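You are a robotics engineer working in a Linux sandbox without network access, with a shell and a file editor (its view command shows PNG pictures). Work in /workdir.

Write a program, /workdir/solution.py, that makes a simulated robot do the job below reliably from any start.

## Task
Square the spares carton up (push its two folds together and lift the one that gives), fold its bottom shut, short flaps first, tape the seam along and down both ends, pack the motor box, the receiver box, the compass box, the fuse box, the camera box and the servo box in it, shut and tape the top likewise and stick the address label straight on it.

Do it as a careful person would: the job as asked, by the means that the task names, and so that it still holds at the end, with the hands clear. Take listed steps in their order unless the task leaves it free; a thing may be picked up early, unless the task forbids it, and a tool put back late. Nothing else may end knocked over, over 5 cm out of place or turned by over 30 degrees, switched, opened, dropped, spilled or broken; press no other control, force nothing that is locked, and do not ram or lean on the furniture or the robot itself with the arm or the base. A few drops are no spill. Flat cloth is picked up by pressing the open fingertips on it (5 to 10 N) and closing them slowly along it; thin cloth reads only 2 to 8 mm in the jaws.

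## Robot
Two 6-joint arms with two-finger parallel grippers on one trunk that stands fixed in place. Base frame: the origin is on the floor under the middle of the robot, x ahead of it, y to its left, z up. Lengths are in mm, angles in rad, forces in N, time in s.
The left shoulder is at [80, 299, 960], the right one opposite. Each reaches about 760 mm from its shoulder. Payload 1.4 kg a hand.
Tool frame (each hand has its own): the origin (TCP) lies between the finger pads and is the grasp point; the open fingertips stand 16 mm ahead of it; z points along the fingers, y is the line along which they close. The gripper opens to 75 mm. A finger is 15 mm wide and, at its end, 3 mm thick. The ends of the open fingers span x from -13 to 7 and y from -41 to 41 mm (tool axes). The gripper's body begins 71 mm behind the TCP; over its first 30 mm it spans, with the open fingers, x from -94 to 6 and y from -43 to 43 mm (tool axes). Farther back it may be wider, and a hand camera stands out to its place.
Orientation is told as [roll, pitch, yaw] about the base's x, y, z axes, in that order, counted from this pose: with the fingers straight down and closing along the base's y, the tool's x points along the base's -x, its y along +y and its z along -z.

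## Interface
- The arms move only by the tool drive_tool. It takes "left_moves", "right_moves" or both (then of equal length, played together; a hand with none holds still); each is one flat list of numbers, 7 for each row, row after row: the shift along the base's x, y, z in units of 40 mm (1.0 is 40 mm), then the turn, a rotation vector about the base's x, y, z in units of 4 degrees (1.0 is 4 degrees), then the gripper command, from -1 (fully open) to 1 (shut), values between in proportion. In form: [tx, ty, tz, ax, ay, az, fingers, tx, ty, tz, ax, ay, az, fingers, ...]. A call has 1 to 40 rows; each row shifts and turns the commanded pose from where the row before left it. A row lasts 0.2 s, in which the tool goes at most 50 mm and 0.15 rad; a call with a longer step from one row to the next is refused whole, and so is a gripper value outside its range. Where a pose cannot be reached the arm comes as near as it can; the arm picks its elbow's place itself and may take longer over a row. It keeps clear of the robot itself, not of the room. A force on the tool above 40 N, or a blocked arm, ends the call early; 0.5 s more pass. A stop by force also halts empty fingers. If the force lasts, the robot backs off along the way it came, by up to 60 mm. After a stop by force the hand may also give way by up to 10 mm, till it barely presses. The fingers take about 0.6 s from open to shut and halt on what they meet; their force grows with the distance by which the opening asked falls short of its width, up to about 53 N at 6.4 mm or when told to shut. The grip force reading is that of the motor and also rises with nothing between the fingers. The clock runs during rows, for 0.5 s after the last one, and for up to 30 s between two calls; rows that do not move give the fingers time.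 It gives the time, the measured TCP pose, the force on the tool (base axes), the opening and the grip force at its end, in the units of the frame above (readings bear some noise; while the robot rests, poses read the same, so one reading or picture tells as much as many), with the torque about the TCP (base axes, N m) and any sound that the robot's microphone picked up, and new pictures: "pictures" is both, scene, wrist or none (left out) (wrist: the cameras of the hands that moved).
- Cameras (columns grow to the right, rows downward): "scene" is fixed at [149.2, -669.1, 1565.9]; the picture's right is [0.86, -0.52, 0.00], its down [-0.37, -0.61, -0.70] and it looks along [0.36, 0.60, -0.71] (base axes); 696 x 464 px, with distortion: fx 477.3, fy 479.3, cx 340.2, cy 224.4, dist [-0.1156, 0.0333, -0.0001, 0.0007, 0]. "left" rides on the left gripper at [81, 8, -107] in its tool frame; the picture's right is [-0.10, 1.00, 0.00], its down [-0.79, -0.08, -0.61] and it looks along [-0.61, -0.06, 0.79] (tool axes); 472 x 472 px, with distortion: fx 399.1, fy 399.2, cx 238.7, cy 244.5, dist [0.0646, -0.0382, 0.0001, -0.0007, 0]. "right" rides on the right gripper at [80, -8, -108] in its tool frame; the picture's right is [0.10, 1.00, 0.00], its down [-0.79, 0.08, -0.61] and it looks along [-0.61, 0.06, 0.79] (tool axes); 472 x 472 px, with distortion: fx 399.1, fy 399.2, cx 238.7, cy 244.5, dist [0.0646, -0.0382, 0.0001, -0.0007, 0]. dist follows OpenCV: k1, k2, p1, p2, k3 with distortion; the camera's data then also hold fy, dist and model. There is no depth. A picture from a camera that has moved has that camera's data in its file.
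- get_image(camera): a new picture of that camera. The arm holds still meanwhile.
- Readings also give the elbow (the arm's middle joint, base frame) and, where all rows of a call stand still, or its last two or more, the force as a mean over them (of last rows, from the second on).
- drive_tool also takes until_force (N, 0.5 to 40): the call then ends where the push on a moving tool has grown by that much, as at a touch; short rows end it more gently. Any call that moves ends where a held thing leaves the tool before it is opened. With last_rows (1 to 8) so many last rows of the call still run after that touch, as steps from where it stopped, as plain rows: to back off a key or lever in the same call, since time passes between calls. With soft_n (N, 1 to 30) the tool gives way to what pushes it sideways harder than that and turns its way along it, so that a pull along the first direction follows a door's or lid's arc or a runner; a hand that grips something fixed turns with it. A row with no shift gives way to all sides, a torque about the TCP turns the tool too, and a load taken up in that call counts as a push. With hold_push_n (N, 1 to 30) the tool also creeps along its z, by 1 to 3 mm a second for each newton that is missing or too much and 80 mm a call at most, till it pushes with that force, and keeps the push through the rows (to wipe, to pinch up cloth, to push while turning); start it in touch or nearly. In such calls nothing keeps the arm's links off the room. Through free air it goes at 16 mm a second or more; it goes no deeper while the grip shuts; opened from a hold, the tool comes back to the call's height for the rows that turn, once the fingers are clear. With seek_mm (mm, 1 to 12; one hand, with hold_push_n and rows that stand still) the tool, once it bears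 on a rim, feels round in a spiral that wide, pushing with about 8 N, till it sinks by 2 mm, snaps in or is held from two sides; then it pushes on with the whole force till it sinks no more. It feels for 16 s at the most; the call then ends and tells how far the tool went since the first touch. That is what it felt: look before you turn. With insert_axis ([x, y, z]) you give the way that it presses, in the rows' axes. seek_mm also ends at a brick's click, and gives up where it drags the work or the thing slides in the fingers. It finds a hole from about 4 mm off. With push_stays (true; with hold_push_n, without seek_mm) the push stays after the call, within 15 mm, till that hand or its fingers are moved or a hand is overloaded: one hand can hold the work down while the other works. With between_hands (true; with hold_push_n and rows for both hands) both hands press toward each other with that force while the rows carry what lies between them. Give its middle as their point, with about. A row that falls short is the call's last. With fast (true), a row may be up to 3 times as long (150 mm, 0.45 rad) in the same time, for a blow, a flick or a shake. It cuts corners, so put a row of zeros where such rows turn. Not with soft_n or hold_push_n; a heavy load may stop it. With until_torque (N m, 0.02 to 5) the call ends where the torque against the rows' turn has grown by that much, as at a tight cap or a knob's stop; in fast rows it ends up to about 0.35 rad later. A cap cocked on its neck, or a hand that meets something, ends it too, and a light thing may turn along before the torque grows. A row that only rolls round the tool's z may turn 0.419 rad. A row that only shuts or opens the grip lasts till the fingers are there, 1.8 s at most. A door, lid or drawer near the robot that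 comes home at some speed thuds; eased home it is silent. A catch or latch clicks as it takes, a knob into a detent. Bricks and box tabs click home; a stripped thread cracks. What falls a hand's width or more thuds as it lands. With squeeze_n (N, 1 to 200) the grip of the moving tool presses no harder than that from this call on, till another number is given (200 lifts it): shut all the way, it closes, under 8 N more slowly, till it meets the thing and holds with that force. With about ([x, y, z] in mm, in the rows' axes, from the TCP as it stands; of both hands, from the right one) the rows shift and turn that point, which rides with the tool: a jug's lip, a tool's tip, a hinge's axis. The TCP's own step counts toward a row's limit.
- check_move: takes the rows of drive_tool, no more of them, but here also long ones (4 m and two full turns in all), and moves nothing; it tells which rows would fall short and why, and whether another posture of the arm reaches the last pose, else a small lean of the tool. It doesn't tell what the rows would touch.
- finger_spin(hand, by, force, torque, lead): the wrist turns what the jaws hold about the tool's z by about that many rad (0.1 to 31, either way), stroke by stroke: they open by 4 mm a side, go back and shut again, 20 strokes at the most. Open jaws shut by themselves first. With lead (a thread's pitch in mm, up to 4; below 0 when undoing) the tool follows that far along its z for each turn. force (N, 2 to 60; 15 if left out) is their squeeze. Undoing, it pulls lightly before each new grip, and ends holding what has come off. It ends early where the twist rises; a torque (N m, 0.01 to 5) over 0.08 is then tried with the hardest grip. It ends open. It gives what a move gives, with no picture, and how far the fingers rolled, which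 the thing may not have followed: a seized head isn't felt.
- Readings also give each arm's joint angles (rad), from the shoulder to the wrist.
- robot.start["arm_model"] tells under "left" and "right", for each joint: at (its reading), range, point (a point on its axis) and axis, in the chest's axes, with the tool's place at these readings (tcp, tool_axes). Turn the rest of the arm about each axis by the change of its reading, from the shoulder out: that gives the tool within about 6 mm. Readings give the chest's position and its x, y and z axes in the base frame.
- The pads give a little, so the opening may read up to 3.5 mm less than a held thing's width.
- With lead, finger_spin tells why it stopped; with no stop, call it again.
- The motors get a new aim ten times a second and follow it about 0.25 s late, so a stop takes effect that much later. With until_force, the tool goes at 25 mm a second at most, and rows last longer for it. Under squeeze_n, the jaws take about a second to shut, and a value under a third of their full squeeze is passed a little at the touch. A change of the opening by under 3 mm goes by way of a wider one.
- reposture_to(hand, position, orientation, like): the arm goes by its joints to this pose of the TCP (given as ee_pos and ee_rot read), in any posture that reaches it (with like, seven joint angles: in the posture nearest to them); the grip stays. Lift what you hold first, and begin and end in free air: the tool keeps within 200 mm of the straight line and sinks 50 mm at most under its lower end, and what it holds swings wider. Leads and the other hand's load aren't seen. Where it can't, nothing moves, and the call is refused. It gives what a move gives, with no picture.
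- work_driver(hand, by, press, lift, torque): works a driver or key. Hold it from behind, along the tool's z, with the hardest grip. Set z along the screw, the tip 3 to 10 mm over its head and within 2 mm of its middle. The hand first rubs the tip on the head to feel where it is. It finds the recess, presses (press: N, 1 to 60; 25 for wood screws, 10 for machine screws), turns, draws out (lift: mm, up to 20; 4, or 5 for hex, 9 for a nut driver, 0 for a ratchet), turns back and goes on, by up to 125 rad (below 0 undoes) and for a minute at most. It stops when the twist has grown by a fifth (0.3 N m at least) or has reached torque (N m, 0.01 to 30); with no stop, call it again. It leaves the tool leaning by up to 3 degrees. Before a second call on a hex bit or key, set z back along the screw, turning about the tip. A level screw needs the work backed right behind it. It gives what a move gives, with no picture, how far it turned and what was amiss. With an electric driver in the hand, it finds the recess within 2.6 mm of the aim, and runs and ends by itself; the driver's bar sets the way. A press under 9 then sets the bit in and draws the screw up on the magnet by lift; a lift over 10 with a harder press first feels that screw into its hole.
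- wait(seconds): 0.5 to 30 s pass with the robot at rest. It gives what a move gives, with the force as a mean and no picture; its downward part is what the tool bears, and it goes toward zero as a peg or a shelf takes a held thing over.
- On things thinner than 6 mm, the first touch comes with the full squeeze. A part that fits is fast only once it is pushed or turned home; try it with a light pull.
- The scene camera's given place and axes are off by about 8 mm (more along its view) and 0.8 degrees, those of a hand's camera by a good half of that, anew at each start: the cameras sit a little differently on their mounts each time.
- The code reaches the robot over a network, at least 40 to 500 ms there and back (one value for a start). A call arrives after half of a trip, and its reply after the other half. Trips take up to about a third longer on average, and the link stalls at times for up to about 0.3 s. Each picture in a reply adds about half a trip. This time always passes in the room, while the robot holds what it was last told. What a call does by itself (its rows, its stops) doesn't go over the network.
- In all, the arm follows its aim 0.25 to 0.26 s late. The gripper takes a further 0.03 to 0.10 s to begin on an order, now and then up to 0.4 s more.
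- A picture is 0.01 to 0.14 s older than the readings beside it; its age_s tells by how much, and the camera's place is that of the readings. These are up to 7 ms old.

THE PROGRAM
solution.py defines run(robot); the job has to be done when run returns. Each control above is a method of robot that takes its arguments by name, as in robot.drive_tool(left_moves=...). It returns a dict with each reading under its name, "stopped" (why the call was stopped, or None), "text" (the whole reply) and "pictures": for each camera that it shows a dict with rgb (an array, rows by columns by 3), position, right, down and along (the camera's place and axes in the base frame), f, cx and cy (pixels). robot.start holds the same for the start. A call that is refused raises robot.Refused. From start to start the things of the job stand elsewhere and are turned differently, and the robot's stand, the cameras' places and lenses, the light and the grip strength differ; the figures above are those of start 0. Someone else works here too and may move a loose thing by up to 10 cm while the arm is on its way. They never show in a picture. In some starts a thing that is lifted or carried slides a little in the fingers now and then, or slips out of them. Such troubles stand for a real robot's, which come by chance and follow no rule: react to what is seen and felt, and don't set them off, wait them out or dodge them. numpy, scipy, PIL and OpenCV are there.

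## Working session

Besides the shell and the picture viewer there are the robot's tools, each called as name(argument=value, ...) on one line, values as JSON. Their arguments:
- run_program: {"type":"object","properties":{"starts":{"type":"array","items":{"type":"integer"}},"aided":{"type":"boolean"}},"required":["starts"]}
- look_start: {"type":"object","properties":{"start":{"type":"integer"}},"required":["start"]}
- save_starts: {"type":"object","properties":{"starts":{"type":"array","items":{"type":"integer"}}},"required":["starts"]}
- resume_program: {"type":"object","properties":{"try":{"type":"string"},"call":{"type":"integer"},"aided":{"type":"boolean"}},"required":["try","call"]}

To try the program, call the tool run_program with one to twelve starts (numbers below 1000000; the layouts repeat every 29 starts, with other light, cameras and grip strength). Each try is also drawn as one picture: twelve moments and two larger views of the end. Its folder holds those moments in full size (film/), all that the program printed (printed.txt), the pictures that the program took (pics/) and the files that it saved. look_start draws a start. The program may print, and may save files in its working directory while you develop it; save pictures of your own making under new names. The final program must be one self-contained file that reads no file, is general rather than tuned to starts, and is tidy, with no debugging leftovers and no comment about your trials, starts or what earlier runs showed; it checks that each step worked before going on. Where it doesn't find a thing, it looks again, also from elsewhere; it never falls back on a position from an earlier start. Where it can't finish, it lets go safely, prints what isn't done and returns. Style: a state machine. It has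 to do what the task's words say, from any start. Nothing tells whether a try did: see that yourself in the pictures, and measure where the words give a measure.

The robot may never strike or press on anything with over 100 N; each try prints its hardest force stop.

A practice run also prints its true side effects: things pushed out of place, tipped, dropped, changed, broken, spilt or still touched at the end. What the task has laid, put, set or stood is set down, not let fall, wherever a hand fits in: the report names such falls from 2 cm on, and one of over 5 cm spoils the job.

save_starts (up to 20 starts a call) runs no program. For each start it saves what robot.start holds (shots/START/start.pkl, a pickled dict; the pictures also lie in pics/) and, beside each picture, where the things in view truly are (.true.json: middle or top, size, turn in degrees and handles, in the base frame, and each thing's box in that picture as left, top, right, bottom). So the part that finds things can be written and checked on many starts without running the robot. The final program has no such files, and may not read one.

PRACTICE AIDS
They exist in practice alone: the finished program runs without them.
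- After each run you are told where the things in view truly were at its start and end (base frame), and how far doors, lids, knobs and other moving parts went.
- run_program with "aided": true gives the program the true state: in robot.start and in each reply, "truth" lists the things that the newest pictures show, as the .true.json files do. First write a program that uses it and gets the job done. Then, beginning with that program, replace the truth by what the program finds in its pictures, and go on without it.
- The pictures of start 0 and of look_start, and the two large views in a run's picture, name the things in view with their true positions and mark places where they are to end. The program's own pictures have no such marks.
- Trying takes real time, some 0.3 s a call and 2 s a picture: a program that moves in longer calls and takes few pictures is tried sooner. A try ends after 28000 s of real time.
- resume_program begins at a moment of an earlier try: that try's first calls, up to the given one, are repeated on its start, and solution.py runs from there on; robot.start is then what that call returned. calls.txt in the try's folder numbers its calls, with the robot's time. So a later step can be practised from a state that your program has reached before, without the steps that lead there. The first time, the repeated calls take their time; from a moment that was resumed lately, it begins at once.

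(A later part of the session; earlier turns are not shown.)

run_program(starts=[222,223,224,225,226,227,228,229,230,231])

```text
start 222: the program ran to its end; ended at 1110 s after 594 calls; force stops 1, the hardest at 40 N; side effects: none; picture: runs/086_start222/film.png
truly, at the start (base frame, mm): spares carton middle [446.0, 93.0, 742.0], turned -107.0 degrees; motor box middle [316.0, 207.0, 759.0], turned -12.0 degrees; spares carton inside top [403.0, 106.0, 823.0], turned -107.0 degrees; receiver box middle [437.0, 403.0, 752.0], turned -11.0 degrees; compass box middle [517.0, 294.0, 754.0], turned 24.0 degrees; fuse box middle [403.0, 272.0, 753.0], turned 0.0 degrees; camera box middle [637.0, 239.0, 758.0], turned -114.0 degrees; servo box middle [314.0, 413.0, 754.0], turned -74.0 degrees; address label middle [581.0, -496.0, 815.0], turned -78.0 degrees; spares carton back bottom flap middle [312.0, -33.0, 751.0], turned to 0.0 degrees (shut 90.0, open 0.0); spares carton back wall middle [399.0, -60.0, 751.0], turned to 178.0 degrees (shut 90.0, open 0.0); spares carton right wall middle [390.0, -89.0, 745.0], turned to 2.0 degrees (shut 90.0, open 0.0); spares carton left bottom flap middle [371.0, 148.0, 748.0], turned to 0.0 degrees (shut 90.0, open 0.0); spares carton front bottom flap middle [358.0, 120.0, 742.0], turned to 0.0 degrees (shut 90.0, open 0.0); spares carton back top flap middle [487.0, -86.0, 751.0], turned to 0.0 degrees (shut 90.0, open 0.0); spares carton left wall middle [454.0, 122.0, 748.0], turned to 2.0 degrees (shut 90.0, open 0.0)
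truly, at the end (base frame, mm): spares carton middle [525.0, 23.0, 792.0], turned -94.0 degrees; address label middle [412.0, 14.0, 845.0], turned -3.0 degrees; red tape gun middle [453.0, -322.0, 769.0], turned 9.0 degrees; spares carton left wall middle [450.0, 137.0, 792.0], turned to 88.0 degrees (shut 90.0, open 0.0); spares carton left top flap middle [449.0, 97.0, 836.0], turned to 94.4 degrees (shut 90.0, open 0.0); label feeder middle [606.0, -491.0, 777.0], turned -78.0 degrees; spares carton right wall middle [435.0, -86.0, 792.0], turned to 88.0 degrees (shut 90.0, open 0.0); spares carton right top flap middle [437.0, -45.0, 836.0], turned to 94.9 degrees (shut 90.0, open 0.0); spares carton back top flap middle [402.0, 26.0, 843.0], turned to 90.3 degrees (shut 90.0, open 0.0); spares carton back wall middle [361.0, 29.0, 792.0], turned to 92.0 degrees (shut 90.0, open 0.0)
truly, parts that move: spares carton back bottom flap turns from 90 (shut) to 0 (open) degrees: 0 at the start, -1.5 to 90.5 on the way, 90 at the end; spares carton back wall turns from 90 (shut) to 0 (open) degrees: 178 at the start, 45 to 178 on the way, 92 at the end; spares carton right wall turns from 90 (shut) to 0 (open) degrees: 2 at the start, 2 to 135 on the way, 88 at the end; spares carton left bottom flap turns from 90 (shut) to 0 (open) degrees: 0 at the start, 0 to 172 on the way, 89.7 at the end; spares carton front bottom flap turns from 90 (shut) to 0 (open) degrees: 0 at the start, -1.5 to 90.5 on the way, 90 at the end; spares carton back top flap turns from 90 (shut) to 0 (open) degrees: 0 at the start, 0 to 90.5 on the way, 90.3 at the end; spares carton left wall turns from 90 (shut) to 0 (open) degrees: 2 at the start, 2 to 135 on the way, 88 at the end; spares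 carton left top flap turns from 90 (shut) to 0 (open) degrees: 0 at the start, -112.3 to 172 on the way, 94.4 at the end
stow_gun: a move ended early: stopped in row 1 (right hand): the force on the tool passed its limit at 40 N (the readings are from after the stop); the commanded pose is now the measured one

start 223: the program ran to its end; ended at 1233 s after 577 calls; force stops 0; side effects: none; picture: runs/086_start223/film.png
truly, at the start (base frame, mm): spares carton middle [391.0, 176.0, 742.0], turned -4.0 degrees; motor box middle [483.0, 443.0, 759.0], turned 49.0 degrees; spares carton inside top [388.0, 131.0, 823.0], turned -4.0 degrees; receiver box middle [607.0, 395.0, 752.0], turned 154.0 degrees; compass box middle [408.0, 381.0, 754.0], turned -85.0 degrees; fuse box middle [315.0, 425.0, 753.0], turned -24.0 degrees; camera box middle [537.0, 561.0, 758.0], turned 162.0 degrees; address label middle [424.0, -408.0, 815.0], turned -113.0 degrees; spares carton left bottom flap middle [356.0, 91.0, 748.0], turned to 0.0 degrees (shut 90.0, open 0.0); spares carton left top flap middle [367.0, 265.0, 748.0], turned to 0.0 degrees (shut 90.0, open 0.0); spares carton front bottom flap middle [385.0, 85.0, 742.0], turned to 0.0 degrees (shut 90.0, open 0.0); spares carton front top flap middle [397.0, 267.0, 742.0], turned to 0.0 degrees (shut 90.0, open 0.0); spares carton left wall middle [361.0, 178.0, 748.0], turned to 2.0 degrees (shut 90.0, open 0.0); spares carton back bottom flap middle [545.0, 74.0, 751.0], turned to 0.0 degrees (shut 90.0, open 0.0); spares carton back top flap middle [557.0, 257.0, 751.0], turned to 0.0 degrees (shut 90.0, open 0.0); spares carton back wall middle [551.0, 165.0, 751.0], turned to 178.0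 degrees (shut 90.0, open 0.0)
truly, at the end (base frame, mm): spares carton middle [535.0, 41.0, 792.0], turned -91.0 degrees; address label middle [422.0, 25.0, 845.0], turned -2.0 degrees; label feeder middle [447.0, -419.0, 777.0], turned -113.0 degrees; red tape gun middle [447.0, -220.0, 769.0], turned 10.0 degrees; spares carton back top flap middle [412.0, 36.0, 843.0], turned to 90.2 degrees (shut 90.0, open 0.0); spares carton right wall middle [451.0, -73.0, 792.0], turned to 87.8 degrees (shut 90.0, open 0.0); spares carton back wall middle [371.0, 37.0, 792.0], turned to 92.2 degrees (shut 90.0, open 0.0); spares carton right top flap middle [451.0, -33.0, 836.0], turned to 95.0 degrees (shut 90.0, open 0.0)
truly, parts that move: spares carton left bottom flap turns from 90 (shut) to 0 (open) degrees: 0 at the start, 0 to 172 on the way, 89.8 at the end; spares carton left top flap turns from 90 (shut) to 0 (open) degrees: 0 at the start, -114.6 to 172 on the way, 94.9 at the end; spares carton front bottom flap turns from 90 (shut) to 0 (open) degrees: 0 at the start, 0 to 90.4 on the way, 90.2 at the end; spares carton front top flap turns from 90 (shut) to 0 (open) degrees: 0 at the start, -1.9 to 90.4 on the way, 90.3 at the end; spares carton left wall turns from 90 (shut) to 0 (open) degrees: 2 at the start, 2 to 135 on the way, 87.8 at the end; spares carton back bottom flap turns from 90 (shut) to 0 (open) degrees: 0 at the start, 0 to 90.4 on the way, 90 at the end; spares carton back top flap turns from 90 (shut) to 0 (open) degrees: 0 at the start, 0 to 90.5 on the way, 90.2 at the end; spares carton back wall turns from 90 (shut) to 0 (open) degrees: 178 at the start, 45 to 178 on the way, 92.2 at the end

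start 224: the program ran to its end; ended at 1053 s after 563 calls; force stops 0; side effects: none; picture: runs/086_start224/film.png
truly, at the start (base frame, mm): spares carton middle [468.0, 73.0, 742.0], turned -109.0 degrees; motor box middle [517.0, 384.0, 759.0], turned 142.0 degrees; spares carton inside top [426.0, 88.0, 823.0], turned -109.0 degrees; receiver box middle [550.0, 252.0, 752.0], turned 19.0 degrees; compass box middle [358.0, 421.0, 754.0], turned -100.0 degrees; fuse box middle [435.0, 317.0, 753.0], turned 46.0 degrees; camera box middle [605.0, 411.0, 758.0], turned -167.0 degrees; address label middle [449.0, -460.0, 815.0], turned -77.0 degrees; spares carton back bottom flap middle [330.0, -49.0, 751.0], turned to 0.0 degrees (shut 90.0, open 0.0); spares carton right bottom flap middle [324.0, -78.0, 745.0], turned to -0.0 degrees (shut 90.0, open 0.0); spares carton back wall middle [417.0, -78.0, 751.0], turned to 178.0 degrees (shut 90.0, open 0.0); spares carton left bottom flap middle [395.0, 130.0, 748.0], turned to 0.0 degrees (shut 90.0, open 0.0); spares carton right wall middle [407.0, -107.0, 745.0], turned to 2.0 degrees (shut 90.0, open 0.0); spares carton front bottom flap middle [382.0, 103.0, 742.0], turned to 0.0 degrees (shut 90.0, open 0.0); spares carton left wall middle [478.0, 102.0, 748.0], turned to 2.0 degrees (shut 90.0, open 0.0); spares carton back top flap middle [503.0, -108.0, 751.0], turned to 0.0 degrees (shut 90.0, open 0.0)
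truly, at the end (base frame, mm): spares carton middle [528.0, 28.0, 792.0], turned -92.0 degrees; address label middle [415.0, 12.0, 845.0], turned -2.0 degrees; label feeder middle [475.0, -454.0, 777.0], turned -77.0 degrees; red tape gun middle [407.0, -270.0, 769.0], turned 10.0 degrees; spares carton left wall middle [449.0, 139.0, 792.0], turned to 87.9 degrees (shut 90.0, open 0.0); spares carton left top flap middle [450.0, 99.0, 836.0], turned to 94.4 degrees (shut 90.0, open 0.0); spares carton right wall middle [444.0, -84.0, 792.0], turned to 87.9 degrees (shut 90.0, open 0.0); spares carton back top flap middle [405.0, 26.0, 843.0], turned to 90.2 degrees (shut 90.0, open 0.0); spares carton right top flap middle [443.0, -44.0, 836.0], turned to 95.0 degrees (shut 90.0, open 0.0); spares carton back wall middle [365.0, 27.0, 792.0], turned to 92.1 degrees (shut 90.0, open 0.0)
truly, parts that move: spares carton back bottom flap turns from 90 (shut) to 0 (open) degrees: 0 at the start, 0 to 90.4 on the way, 90 at the end; spares carton right bottom flap turns from 90 (shut) to 0 (open) degrees: -0 at the start, -0 to 172 on the way, 89.7 at the end; spares carton back wall turns from 90 (shut) to 0 (open) degrees: 178 at the start, 45 to 178 on the way, 92.1 at the end; spares carton left bottom flap turns from 90 (shut) to 0 (open) degrees: 0 at the start, 0 to 172 on the way, 89.8 at the end; spares carton right wall turns from 90 (shut) to 0 (open) degrees: 2 at the start, 2 to 135 on the way, 87.9 at the end; spares carton front bottom flap turns from 90 (shut) to 0 (open) degrees: 0 at the start, 0 to 90.5 on the way, 90 at the end; spares carton left wall turns from 90 (shut) to 0 (open) degrees: 2 at the start, 2 to 135 on the way, 87.9 at the end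; spares carton back top flap turns from 90 (shut) to 0 (open) degrees: 0 at the start, 0 to 90.5 on the way, 90.2 at the end

start 225: the program ran to its end; ended at 1345 s after 732 calls; force stops 2, the hardest at 45 N; side effects: none; picture: runs/086_start225/film.png
truly, at the start (base frame, mm): spares carton middle [323.0, 189.0, 742.0], turned -79.0 degrees; motor box middle [319.0, 367.0, 759.0], turned 13.0 degrees; spares carton inside top [280.0, 181.0, 823.0], turned -79.0 degrees; receiver box middle [254.0, 496.0, 752.0], turned 79.0 degrees; compass box middle [613.0, 325.0, 754.0], turned 81.0 degrees; fuse box middle [413.0, 471.0, 753.0], turned -145.0 degrees; camera box middle [241.0, 409.0, 758.0], turned 155.0 degrees; servo box middle [522.0, 135.0, 754.0], turned -132.0 degrees; address label middle [353.0, -424.0, 815.0], turned -82.0 degrees; spares carton back bottom flap middle [265.0, 15.0, 751.0], turned to 0.0 degrees (shut 90.0, open 0.0); spares carton back wall middle [355.0, 33.0, 751.0], turned to 178.0 degrees (shut 90.0, open 0.0); spares carton left bottom flap middle [232.0, 202.0, 748.0], turned to 0.0 degrees (shut 90.0, open 0.0); spares carton left wall middle [317.0, 219.0, 748.0], turned to 2.0 degrees (shut 90.0, open 0.0); spares carton front bottom flap middle [234.0, 172.0, 742.0], turned to 0.0 degrees (shut 90.0, open 0.0); spares carton back top flap middle [444.0, 50.0, 751.0], turned to 0.0 degrees (shut 90.0, open 0.0); spares carton left top flap middle [403.0, 236.0, 748.0], turned to 0.0 degrees (shut 90.0, open 0.0)
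truly, at the end (base frame, mm): spares carton middle [517.0, 43.0, 792.0], turned -91.0 degrees; address label middle [286.0, -438.0, 944.0], turned 51.0 degrees; label feeder middle [379.0, -420.0, 777.0], turned -82.0 degrees; red tape gun middle [400.0, -221.0, 769.0], turned 9.0 degrees; spares carton left wall middle [436.0, 153.0, 792.0], turned to 87.6 degrees (shut 90.0, open 0.0); spares carton left top flap middle [437.0, 112.0, 836.0], turned to 94.4 degrees (shut 90.0, open 0.0); spares carton back top flap middle [394.0, 38.0, 843.0], turned to 90.2 degrees (shut 90.0, open 0.0); spares carton right wall middle [433.0, -71.0, 792.0], turned to 87.6 degrees (shut 90.0, open 0.0); spares carton back wall middle [353.0, 39.0, 792.0], turned to 92.4 degrees (shut 90.0, open 0.0); spares carton right top flap middle [432.0, -31.0, 836.0], turned to 95.1 degrees (shut 90.0, open 0.0); spares carton front top flap middle [476.0, 43.0, 843.0], turned to 90.4 degrees (shut 90.0, open 0.0)
truly, parts that move: spares carton back bottom flap turns from 90 (shut) to 0 (open) degrees: 0 at the start, -0.3 to 90.4 on the way, 90 at the end; spares carton back wall turns from 90 (shut) to 0 (open) degrees: 178 at the start, 45 to 178 on the way, 92.4 at the end; spares carton left bottom flap turns from 90 (shut) to 0 (open) degrees: 0 at the start, 0 to 172 on the way, 89.7 at the end; spares carton left wall turns from 90 (shut) to 0 (open) degrees: 2 at the start, 2 to 135 on the way, 87.6 at the end; spares carton front bottom flap turns from 90 (shut) to 0 (open) degrees: 0 at the start, 0 to 90.4 on the way, 90.2 at the end; spares carton back top flap turns from 90 (shut) to 0 (open) degrees: 0 at the start, 0 to 90.4 on the way, 90.2 at the end; spares carton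 left top flap turns from 90 (shut) to 0 (open) degrees: 0 at the start, -112 to 172 on the way, 94.4 at the end; spares carton front top flap turns from 90 (shut) to 0 (open) degrees: 0 at the start, 0 to 90.4 on the way, 90.4 at the end
pack: the fuse box sits badly in the jaws
pack: a move ended early: stopped in row 8 (left hand): the held thing left the tool; the commanded pose is now the measured one
peel_label: a move ended early: stopped in row 12 (right hand): the held thing left the tool; the commanded pose is now the measured one
peel_label: the feeder is not to be seen
peel_label: the feeder is not to be seen
peel_label: the feeder is not to be seen
peel_label: the feeder is not to be seen
Not done: peel label (at the top of the carton) and all that follows it.

start 226: the program ran to its end; ended at 1104 s after 605 calls; force stops 0; side effects: none; picture: runs/086_start226/film.png
truly, at the start (base frame, mm): spares carton middle [431.0, 225.0, 742.0], turned -82.0 degrees; motor box middle [372.0, 412.0, 759.0], turned -131.0 degrees; spares carton inside top [387.0, 219.0, 823.0], turned -82.0 degrees; receiver box middle [385.0, 514.0, 752.0], turned -161.0 degrees; compass box middle [430.0, 590.0, 754.0], turned -90.0 degrees; fuse box middle [548.0, 397.0, 753.0], turned -25.0 degrees; camera box middle [646.0, 451.0, 758.0], turned 179.0 degrees; servo box middle [546.0, 502.0, 754.0], turned 66.0 degrees; address label middle [607.0, -361.0, 815.0], turned -119.0 degrees; spares carton back bottom flap middle [362.0, 54.0, 751.0], turned to 0.0 degrees (shut 90.0, open 0.0); spares carton back wall middle [453.0, 67.0, 751.0], turned to 178.0 degrees (shut 90.0, open 0.0); spares carton front bottom flap middle [340.0, 213.0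, 742.0], turned to 0.0 degrees (shut 90.0, open 0.0); spares carton left bottom flap middle [340.0, 243.0, 748.0], turned to 0.0 degrees (shut 90.0, open 0.0); spares carton back top flap middle [543.0, 79.0, 751.0], turned to 0.0 degrees (shut 90.0, open 0.0); spares carton left wall middle [427.0, 255.0, 748.0], turned to 2.0 degrees (shut 90.0, open 0.0); red tape gun middle [502.0, -171.0, 769.0], turned 10.0 degrees
truly, at the end (base frame, mm): spares carton middle [521.0, 31.0, 792.0], turned -94.0 degrees; address label middle [409.0, 19.0, 845.0], turned -4.0 degrees; spares carton left wall middle [447.0, 145.0, 792.0], turned to 87.6 degrees (shut 90.0, open 0.0); spares carton left top flap middle [446.0, 105.0, 836.0], turned to 93.9 degrees (shut 90.0, open 0.0); spares carton back top flap middle [398.0, 33.0, 843.0], turned to 90.2 degrees (shut 90.0, open 0.0); label feeder middle [630.0, -373.0, 777.0], turned -119.0 degrees; red tape gun middle [515.0, -181.0, 769.0], turned 7.0 degrees; spares carton right wall middle [432.0, -78.0, 792.0], turned to 87.6 degrees (shut 90.0, open 0.0); spares carton back wall middle [358.0, 36.0, 792.0], turned to 92.4 degrees (shut 90.0, open 0.0); spares carton right top flap middle [433.0, -37.0, 838.0], turned to 92.3 degrees (shut 90.0, open 0.0); spares carton front top flap middle [481.0, 34.0, 843.0], turned to 90.3 degrees (shut 90.0, open 0.0)
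truly, parts that move: spares carton back bottom flap turns from 90 (shut) to 0 (open) degrees: 0 at the start, -0.1 to 90.4 on the way, 90 at the end; spares carton back wall turns from 90 (shut) to 0 (open) degrees: 178 at the start, 45 to 178 on the way, 92.4 at the end; spares carton front bottom flap turns from 90 (shut) to 0 (open) degrees: 0 at the start, 0 to 90.4 on the way, 90 at the end; spares carton left bottom flap turns from 90 (shut) to 0 (open) degrees: 0 at the start, 0 to 172 on the way, 89.8 at the end; spares carton back top flap turns from 90 (shut) to 0 (open) degrees: 0 at the start, 0 to 90.4 on the way, 90.2 at the end; spares carton left wall turns from 90 (shut) to 0 (open) degrees: 2 at the start, 2 to 135 on the way, 87.6 at the end; spares carton left top flap turns from 90 (shut) to 0 (open) degrees: 0 at the start, -112.3 to 172 on the way, 93.9 at the end; spares carton front top flap turns from 90 (shut) to 0 (open) degrees: 0 at the start, -0.2 to 90.4 on the way, 90.3 at the end

start 227: the program ran to its end; ended at 1222 s after 616 calls; force stops 0; side effects: none; picture: runs/086_start227/film.png
truly, at the start (base frame, mm): spares carton middle [501.0, 145.0, 742.0], turned -84.0 degrees; motor box middle [605.0, 343.0, 759.0], turned -7.0 degrees; spares carton inside top [457.0, 141.0, 823.0], turned -84.0 degrees; receiver box middle [407.0, 548.0, 752.0], turned 4.0 degrees; compass box middle [681.0, 321.0, 754.0], turned 103.0 degrees; fuse box middle [450.0, 390.0, 753.0], turned 166.0 degrees; camera box middle [491.0, 505.0, 758.0], turned -39.0 degrees; servo box middle [709.0, 467.0, 754.0], turned 23.0 degrees; address label middle [620.0, -398.0, 815.0], turned -102.0 degrees; spares carton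 back bottom flap middle [425.0, -23.0, 751.0], turned to 0.0 degrees (shut 90.0, open 0.0); spares carton right bottom flap middle [432.0, -52.0, 745.0], turned to -0.0 degrees (shut 90.0, open 0.0); spares carton front bottom flap middle [410.0, 136.0, 742.0], turned to 0.0 degrees (shut 90.0, open 0.0); spares carton left bottom flap middle [411.0, 167.0, 748.0], turned to 0.0 degrees (shut 90.0, open 0.0); spares carton back wall middle [516.0, -14.0, 751.0], turned to 178.0 degrees (shut 90.0, open 0.0); spares carton left wall middle [498.0, 175.0, 748.0], turned to 2.0 degrees (shut 90.0, open 0.0); red tape gun middle [502.0, -221.0, 769.0], turned 10.0 degrees
truly, at the end (base frame, mm): spares carton middle [525.0, 23.0, 792.0], turned -98.0 degrees; address label middle [412.0, 17.0, 845.0], turned -8.0 degrees; spares carton left wall middle [459.0, 142.0, 792.0], turned to 87.8 degrees (shut 90.0, open 0.0); spares carton left top flap middle [455.0, 102.0, 836.0], turned to 94.3 degrees (shut 90.0, open 0.0); red tape gun middle [503.0, -221.0, 769.0], turned 10.0 degrees; spares carton right wall middle [429.0, -79.0, 792.0], turned to 87.8 degrees (shut 90.0, open 0.0); spares carton back top flap middle [403.0, 34.0, 843.0], turned to 90.2 degrees (shut 90.0, open 0.0); spares carton back wall middle [362.0, 40.0, 792.0], turned to 92.2 degrees (shut 90.0, open 0.0); spares carton right top flap middle [433.0, -39.0, 836.0], turned to 94.7 degrees (shut 90.0, open 0.0); label feeder middle [645.0, -404.0, 777.0], turned -102.0 degrees
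truly, parts that move: spares carton back bottom flap turns from 90 (shut) to 0 (open) degrees: 0 at the start, -0.2 to 90.4 on the way, 90 at the end; spares carton right bottom flap turns from 90 (shut) to 0 (open) degrees: -0 at the start, -0 to 172 on the way, 89.7 at the end; spares carton front bottom flap turns from 90 (shut) to 0 (open) degrees: 0 at the start, 0 to 90.4 on the way, 90 at the end; spares carton left bottom flap turns from 90 (shut) to 0 (open) degrees: 0 at the start, 0 to 172 on the way, 89.8 at the end; spares carton back wall turns from 90 (shut) to 0 (open) degrees: 178 at the start, 45 to 178 on the way, 92.2 at the end; spares carton left wall turns from 90 (shut) to 0 (open) degrees: 2 at the start, 2 to 135 on the way, 87.8 at the end; spares carton left top flap turns from 90 (shut) to 0 (open) degrees: 0 at the start, -114.3 to 172 on the way, 94.3 at the end; spares carton front top flap turns from 90 (shut) to 0 (open) degrees: 0 at the start, -0.5 to 90.4 on the way, 90.3 at the end

start 228: the program ran to its end; ended at 1186 s after 573 calls; force stops 0; side effects: none; picture: runs/086_start228/film.png
truly, at the start (base frame, mm): spares carton middle [419.0, 33.0, 742.0], turned -91.0 degrees; motor box middle [316.0, 198.0, 759.0], turned 112.0 degrees; spares carton inside top [375.0, 33.0, 823.0], turned -91.0 degrees; receiver box middle [325.0, 329.0, 752.0], turned -99.0 degrees; compass box middle [508.0, 262.0, 754.0], turned 47.0 degrees; fuse box middle [593.0, 326.0, 753.0], turned 95.0 degrees; camera box middle [340.0, 458.0, 758.0], turned -34.0 degrees; servo box middle [460.0, 350.0, 754.0], turned 168.0 degrees; address label middle [522.0, -516.0, 815.0], turned -89.0 degrees; spares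 carton front bottom flap middle [328.0, 34.0, 742.0], turned to 0.0 degrees (shut 90.0, open 0.0); spares carton left bottom flap middle [332.0, 64.0, 748.0], turned to 0.0 degrees (shut 90.0, open 0.0); spares carton back bottom flap middle [326.0, -126.0, 751.0], turned to 0.0 degrees (shut 90.0, open 0.0); spares carton right bottom flap middle [330.0, -156.0, 745.0], turned to -0.0 degrees (shut 90.0, open 0.0); spares carton left wall middle [420.0, 63.0, 748.0], turned to 2.0 degrees (shut 90.0, open 0.0); spares carton back wall middle [417.0, -127.0, 751.0], turned to 178.0 degrees (shut 90.0, open 0.0); spares carton right wall middle [417.0, -158.0, 745.0], turned to 2.0 degrees (shut 90.0, open 0.0)
truly, at the end (base frame, mm): spares carton middle [530.0, 32.0, 792.0], turned -98.0 degrees; address label middle [421.0, 25.0, 845.0], turned -9.0 degrees; red tape gun middle [452.0, -319.0, 769.0], turned 10.0 degrees; label feeder middle [548.0, -515.0, 777.0], turned -89.0 degrees; spares carton left wall middle [465.0, 152.0, 792.0], turned to 87.7 degrees (shut 90.0, open 0.0); spares carton left top flap middle [461.0, 111.0, 836.0], turned to 94.7 degrees (shut 90.0, open 0.0); spares carton back top flap middle [408.0, 44.0, 843.0], turned to 90.2 degrees (shut 90.0, open 0.0); spares carton right wall middle [433.0, -70.0, 792.0], turned to 87.7 degrees (shut 90.0, open 0.0); spares carton back wall middle [368.0, 49.0, 792.0], turned to 92.3 degrees (shut 90.0, open 0.0); spares carton right top flap middle [437.0, -30.0, 835.0], turned to 95.4 degrees (shut 90.0, open 0.0)
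truly, parts that move: spares carton front bottom flap turns from 90 (shut) to 0 (open) degrees: 0 at the start, -1.5 to 90.4 on the way, 90.2 at the end; spares carton left bottom flap turns from 90 (shut) to 0 (open) degrees: 0 at the start, 0 to 172 on the way, 89.8 at the end; spares carton back bottom flap turns from 90 (shut) to 0 (open) degrees: 0 at the start, -1 to 90.5 on the way, 90 at the end; spares carton right bottom flap turns from 90 (shut) to 0 (open) degrees: -0 at the start, -0 to 172 on the way, 89.7 at the end; spares carton left wall turns from 90 (shut) to 0 (open) degrees: 2 at the start, 2 to 135 on the way, 87.7 at the end; spares carton back wall turns from 90 (shut) to 0 (open) degrees: 178 at the start, 45 to 178 on the way, 92.3 at the end; spares carton right wall turns from 90 (shut) to 0 (open) degrees: 2 at the start, 2 to 135 on the way, 87.7 at the end; spares carton left top flap turns from 90 (shut) to 0 (open) degrees: 0 at the start, -115.1 to 172 on the way, 94.7 at the end

start 229: the program ran to its end; ended at 1101 s after 599 calls; force stops 0; side effects: none; picture: runs/086_start229/film.png
truly, at the start (base frame, mm): spares carton middle [493.0, 65.0, 742.0], turned -84.0 degrees; motor box middle [559.0, 250.0, 759.0], turned 99.0 degrees; spares carton inside top [449.0, 60.0, 823.0], turned -84.0 degrees; receiver box middle [495.0, 455.0, 752.0], turned -120.0 degrees; compass box middle [391.0, 389.0, 754.0], turned -139.0 degrees; fuse box middle [685.0, 299.0, 753.0], turned -138.0 degrees; camera box middle [744.0, 430.0, 758.0], turned 113.0 degrees; servo box middle [586.0, 412.0, 754.0], turned 1.0 degrees; address label middle [669.0, -463.0, 815.0], turned -87.0 degrees; spares carton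 back bottom flap middle [420.0, -104.0, 751.0], turned to 0.0 degrees (shut 90.0, open 0.0); spares carton right bottom flap middle [427.0, -133.0, 745.0], turned to -0.0 degrees (shut 90.0, open 0.0); spares carton front bottom flap middle [403.0, 55.0, 742.0], turned to 0.0 degrees (shut 90.0, open 0.0); spares carton left bottom flap middle [403.0, 86.0, 748.0], turned to 0.0 degrees (shut 90.0, open 0.0); spares carton back wall middle [510.0, -94.0, 751.0], turned to 178.0 degrees (shut 90.0, open 0.0); spares carton left wall middle [490.0, 95.0, 748.0], turned to 2.0 degrees (shut 90.0, open 0.0); spares carton back top flap middle [601.0, -84.0, 751.0], turned to 0.0 degrees (shut 90.0, open 0.0)
truly, at the end (base frame, mm): spares carton middle [550.0, 23.0, 792.0], turned -98.0 degrees; address label middle [437.0, 19.0, 845.0], turned -10.0 degrees; spares carton left wall middle [484.0, 142.0, 792.0], turned to 87.7 degrees (shut 90.0, open 0.0); red tape gun middle [554.0, -272.0, 769.0], turned 10.0 degrees; spares carton left top flap middle [480.0, 102.0, 836.0], turned to 93.9 degrees (shut 90.0, open 0.0); spares carton right wall middle [453.0, -80.0, 792.0], turned to 87.7 degrees (shut 90.0, open 0.0); spares carton back top flap middle [428.0, 34.0, 843.0], turned to 90.2 degrees (shut 90.0, open 0.0); spares carton right top flap middle [457.0, -39.0, 836.0], turned to 94.5 degrees (shut 90.0, open 0.0); spares carton back wall middle [387.0, 39.0, 792.0], turned to 92.3 degrees (shut 90.0, open 0.0)
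truly, parts that move: spares carton back bottom flap turns from 90 (shut) to 0 (open) degrees: 0 at the start, -1.4 to 90.5 on the way, 90 at the end; spares carton right bottom flap turns from 90 (shut) to 0 (open) degrees: -0 at the start, -0 to 172 on the way, 89.8 at the end; spares carton front bottom flap turns from 90 (shut) to 0 (open) degrees: 0 at the start, -1.5 to 90.4 on the way, 90 at the end; spares carton left bottom flap turns from 90 (shut) to 0 (open) degrees: 0 at the start, 0 to 172 on the way, 89.8 at the end; spares carton back wall turns from 90 (shut) to 0 (open) degrees: 178 at the start, 45 to 178 on the way, 92.3 at the end; spares carton left wall turns from 90 (shut) to 0 (open) degrees: 2 at the start, 2 to 135 on the way, 87.7 at the end; spares carton back top flap turns from 90 (shut) to 0 (open) degrees: 0 at the start, -0.2 to 90.4 on the way, 90.2 at the end; spares carton left top flap turns from 90 (shut) to 0 (open) degrees: 0 at the start, -112.4 to 172 on the way, 93.9 at the end

start 230: the program ran to its end; ended at 1116 s after 626 calls; force stops 2, the hardest at 54 N; side effects: spares tape gun on the floor; picture: runs/086_start230/film.png
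truly, at the start (base frame, mm): spares carton middle [467.0, 146.0, 742.0], turned -67.0 degrees; motor box middle [657.0, 297.0, 759.0], turned 73.0 degrees; spares carton inside top [426.0, 129.0, 823.0], turned -67.0 degrees; receiver box middle [470.0, 574.0, 752.0], turned -64.0 degrees; compass box middle [740.0, 381.0, 754.0], turned 3.0 degrees; fuse box middle [434.0, 389.0, 753.0], turned -83.0 degrees; camera box middle [568.0, 533.0, 758.0], turned -78.0 degrees; servo box middle [536.0, 355.0, 754.0], turned -1.0 degrees; address label middle [524.0, -400.0, 815.0], turned -78.0 degrees; spares carton back bottom flap middle [447.0, -37.0, 751.0], turned to 0.0 degrees (shut 90.0, open 0.0); spares carton front bottom flap middle [383.0, 110.0, 742.0], turned to 0.0 degrees (shut 90.0, open 0.0); spares carton left bottom flap middle [375.0, 139.0, 748.0], turned to 0.0 degrees (shut 90.0, open 0.0); spares carton right bottom flap middle [462.0, -63.0, 745.0], turned to -0.0 degrees (shut 90.0, open 0.0); spares carton back wall middle [530.0, -1.0, 751.0], turned to 178.0 degrees (shut 90.0, open 0.0); spares carton left wall middle [455.0, 174.0, 748.0], turned to 2.0 degrees (shut 90.0, open 0.0); spares carton left top flap middle [535.0, 209.0, 748.0], turned to 0.0 degrees (shut 90.0, open 0.0)
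truly, at the end (base frame, mm): spares carton middle [485.0, 40.0, 792.0], turned -42.0 degrees; camera box middle [450.0, -4.0, 793.0], turned -42.0 degrees; address label middle [524.0, -400.0, 815.0], turned -78.0 degrees; label feeder middle [550.0, -395.0, 777.0], turned -78.0 degrees; spares carton back top flap middle [403.0, -62.0, 867.0], turned to 53.3 degrees (shut 90.0, open 0.0); spares carton back wall middle [381.0, -86.0, 792.0], turned to 92.4 degrees (shut 90.0, open 0.0); spares carton left top flap middle [381.0, 25.0, 836.0], turned to 94.3 degrees (shut 90.0, open 0.0); spares carton right top flap middle [485.0, -72.0, 836.0], turned to 94.6 degrees (shut 90.0, open 0.0); spares carton right wall middle [516.0, -98.0, 792.0], turned to 87.6 degrees (shut 90.0, open 0.0); spares carton front top flap middle [463.0, 16.0, 867.0], turned to 53.4 degrees (shut 90.0, open 0.0)
truly, parts that move: spares carton back bottom flap turns from 90 (shut) to 0 (open) degrees: 0 at the start, -0.8 to 90.4 on the way, 90 at the end; spares carton front bottom flap turns from 90 (shut) to 0 (open) degrees: 0 at the start, -1.3 to 90.5 on the way, 90.2 at the end; spares carton left bottom flap turns from 90 (shut) to 0 (open) degrees: 0 at the start, 0 to 172 on the way, 89.8 at the end; spares carton right bottom flap turns from 90 (shut) to 0 (open) degrees: -0 at the start, -0 to 172 on the way, 89.8 at the end; spares carton back wall turns from 90 (shut) to 0 (open) degrees: 178 at the start, 45 to 178 on the way, 92.4 at the end; spares carton left wall turns from 90 (shut) to 0 (open) degrees: 2 at the start, 2 to 135 on the way, 87.6 at the end; spares carton left top flap turns from 90 (shut) to 0 (open) degrees: 0 at the start, -113.1 to 172 on the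 way, 94.3 at the end; spares carton front top flap turns from 90 (shut) to 0 (open) degrees: 0 at the start, 0 to 90.4 on the way, 53.4 at the end
stand_carton: the carton is not between the fingertips
stow_gun: a move ended early: stopped in row 6 (right hand): the force on the tool passed its limit at 54 N (the readings are from after the stop); the commanded pose is now the measured one
fetch_gun: a move ended early: stopped in row 37 (right hand): the force on the tool passed its limit at 40 N (the readings are from after the stop); the commanded pose is now the measured one
retrieve_gun: the gun is not to be seen
retrieve_gun: the gun is not to be seen
retrieve_gun: the gun is not to be seen
retrieve_gun: the gun is not to be seen
retrieve_gun: the gun is not to be seen
Not done: retrieve gun (at the top of the carton) and all that follows it.

start 231: the program ran to its end; ended at 1045 s after 552 calls; force stops 0; side effects: none; picture: runs/086_start231/film.png
truly, at the start (base frame, mm): spares carton middle [490.0, 97.0, 742.0], turned -110.0 degrees; motor box middle [292.0, 347.0, 759.0], turned -95.0 degrees; spares carton inside top [448.0, 113.0, 823.0], turned -110.0 degrees; receiver box middle [436.0, 531.0, 752.0], turned 148.0 degrees; compass box middle [434.0, 443.0, 754.0], turned 150.0 degrees; fuse box middle [549.0, 409.0, 753.0], turned 44.0 degrees; camera box middle [471.0, 297.0, 758.0], turned 178.0 degrees; servo box middle [349.0, 520.0, 754.0], turned 92.0 degrees; address label middle [518.0, -474.0, 815.0], turned -53.0 degrees; spares carton back bottom flap middle [349.0, -21.0, 751.0], turned to 0.0 degrees (shut 90.0, open 0.0); spares carton back wall middle [435.0, -53.0, 751.0], turned to 178.0 degrees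 (shut 90.0, open 0.0); spares carton right wall middle [424.0, -81.0, 745.0], turned to 2.0 degrees (shut 90.0, open 0.0); spares carton front bottom flap middle [404.0, 129.0, 742.0], turned to 0.0 degrees (shut 90.0, open 0.0); spares carton left bottom flap middle [418.0, 156.0, 748.0], turned to 0.0 degrees (shut 90.0, open 0.0); spares carton left wall middle [500.0, 125.0, 748.0], turned to 2.0 degrees (shut 90.0, open 0.0); spares carton back top flap middle [520.0, -84.0, 751.0], turned to 0.0 degrees (shut 90.0, open 0.0)
truly, at the end (base frame, mm): spares carton middle [542.0, 23.0, 792.0], turned -96.0 degrees; address label middle [429.0, 20.0, 845.0], turned -6.0 degrees; red tape gun middle [451.0, -271.0, 769.0], turned 10.0 degrees; label feeder middle [539.0, -459.0, 777.0], turned -53.0 degrees; spares carton left wall middle [472.0, 142.0, 792.0], turned to 88.8 degrees (shut 90.0, open 0.0); spares carton left top flap middle [468.0, 101.0, 836.0], turned to 94.5 degrees (shut 90.0, open 0.0); spares carton right wall middle [448.0, -81.0, 792.0], turned to 88.8 degrees (shut 90.0, open 0.0); spares carton back top flap middle [419.0, 33.0, 843.0], turned to 90.4 degrees (shut 90.0, open 0.0); spares carton back wall middle [379.0, 38.0, 792.0], turned to 91.2 degrees (shut 90.0, open 0.0); spares carton right top flap middle [452.0, -40.0, 836.0], turned to 94.8 degrees (shut 90.0, open 0.0)
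truly, parts that move: spares carton back bottom flap turns from 90 (shut) to 0 (open) degrees: 0 at the start, 0 to 90.6 on the way, 90 at the end; spares carton back wall turns from 90 (shut) to 0 (open) degrees: 178 at the start, 45 to 178 on the way, 91.2 at the end; spares carton right wall turns from 90 (shut) to 0 (open) degrees: 2 at the start, 2 to 135 on the way, 88.8 at the end; spares carton front bottom flap turns from 90 (shut) to 0 (open) degrees: 0 at the start, 0 to 90.6 on the way, 90 at the end; spares carton left bottom flap turns from 90 (shut) to 0 (open) degrees: 0 at the start, 0 to 172 on the way, 89.8 at the end; spares carton left wall turns from 90 (shut) to 0 (open) degrees: 2 at the start, 2 to 135 on the way, 88.8 at the end; spares carton back top flap turns from 90 (shut) to 0 (open) degrees: 0 at the start, -0.4 to 90.6 on the way, 90.4 at the end; spares carton left top flap turns from 90 (shut) to 0 (open) degrees: 0 at the start, -114.7 to 172 on the way, 94.5 at the end
```

```bash
cd /workdir; cp solution.py solution_086.py; ls runs/086_start225 runs/086_start230; tail -60 runs/086_start225/calls.txt | cut -c1-220
```

```text
runs/086_start225:
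calls.txt
film
film.png
pics
printed.txt
solution.py

runs/086_start230:
calls.txt
film
film.png
pics
printed.txt
solution.py
673 1260.7 s drive_tool
674 1263.8 s drive_tool
675 1265.1 s drive_tool
676 1266.8 s drive_tool
677 1267.0 s get_image
678 1267.3 s get_image
679 1272.6 s drive_tool
680 1272.8 s get_image
681 1273.1 s get_image
682 1275.6 s drive_tool
683 1275.8 s get_image
684 1276.2 s get_image
685 1278.9 s drive_tool
686 1279.1 s get_image
687 1279.4 s get_image
688 1280.8 s drive_tool
689 1282.2 s drive_tool
690 1283.5 s drive_tool
691 1284.6 s drive_tool
692 1285.8 s drive_tool
693 1289.7 s drive_tool
694 1291.1 s drive_tool
695 1293.0 s drive_tool
696 1293.2 s get_image
697 1293.5 s get_image
698 1297.7 s drive_tool
699 1297.9 s get_image
700 1298.3 s get_image
701 1304.8 s drive_tool
702 1305.0 s get_image
703 1305.3 s get_image
704 1308.1 s drive_tool
705 1308.3 s get_image
706 1308.6 s get_image
707 1310.0 s drive_tool
708 1311.5 s drive_tool
709 1312.8 s drive_tool
710 1313.9 s drive_tool
711 1316.6 s drive_tool
712 1317.9 s drive_tool
713 1319.6 s drive_tool
714 1319.8 s get_image
715 1320.1 s get_image
716 1325.1 s drive_tool
717 1325.3 s get_image
718 1325.6 s get_image
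719 1328.3 s drive_tool
720 1328.5 s get_image
721 1328.9 s get_image
722 1331.4 s drive_tool
723 1331.6 s get_image
724 1331.9 s get_image
725 1333.4 s drive_tool
726 1334.7 s drive_tool
727 1335.8 s drive_tool
728 1337.1 s drive_tool
729 1338.2 s drive_tool
730 1339.4 s drive_tool
731 1344.0 s drive_tool
732 1345.3 s drive_tool
```

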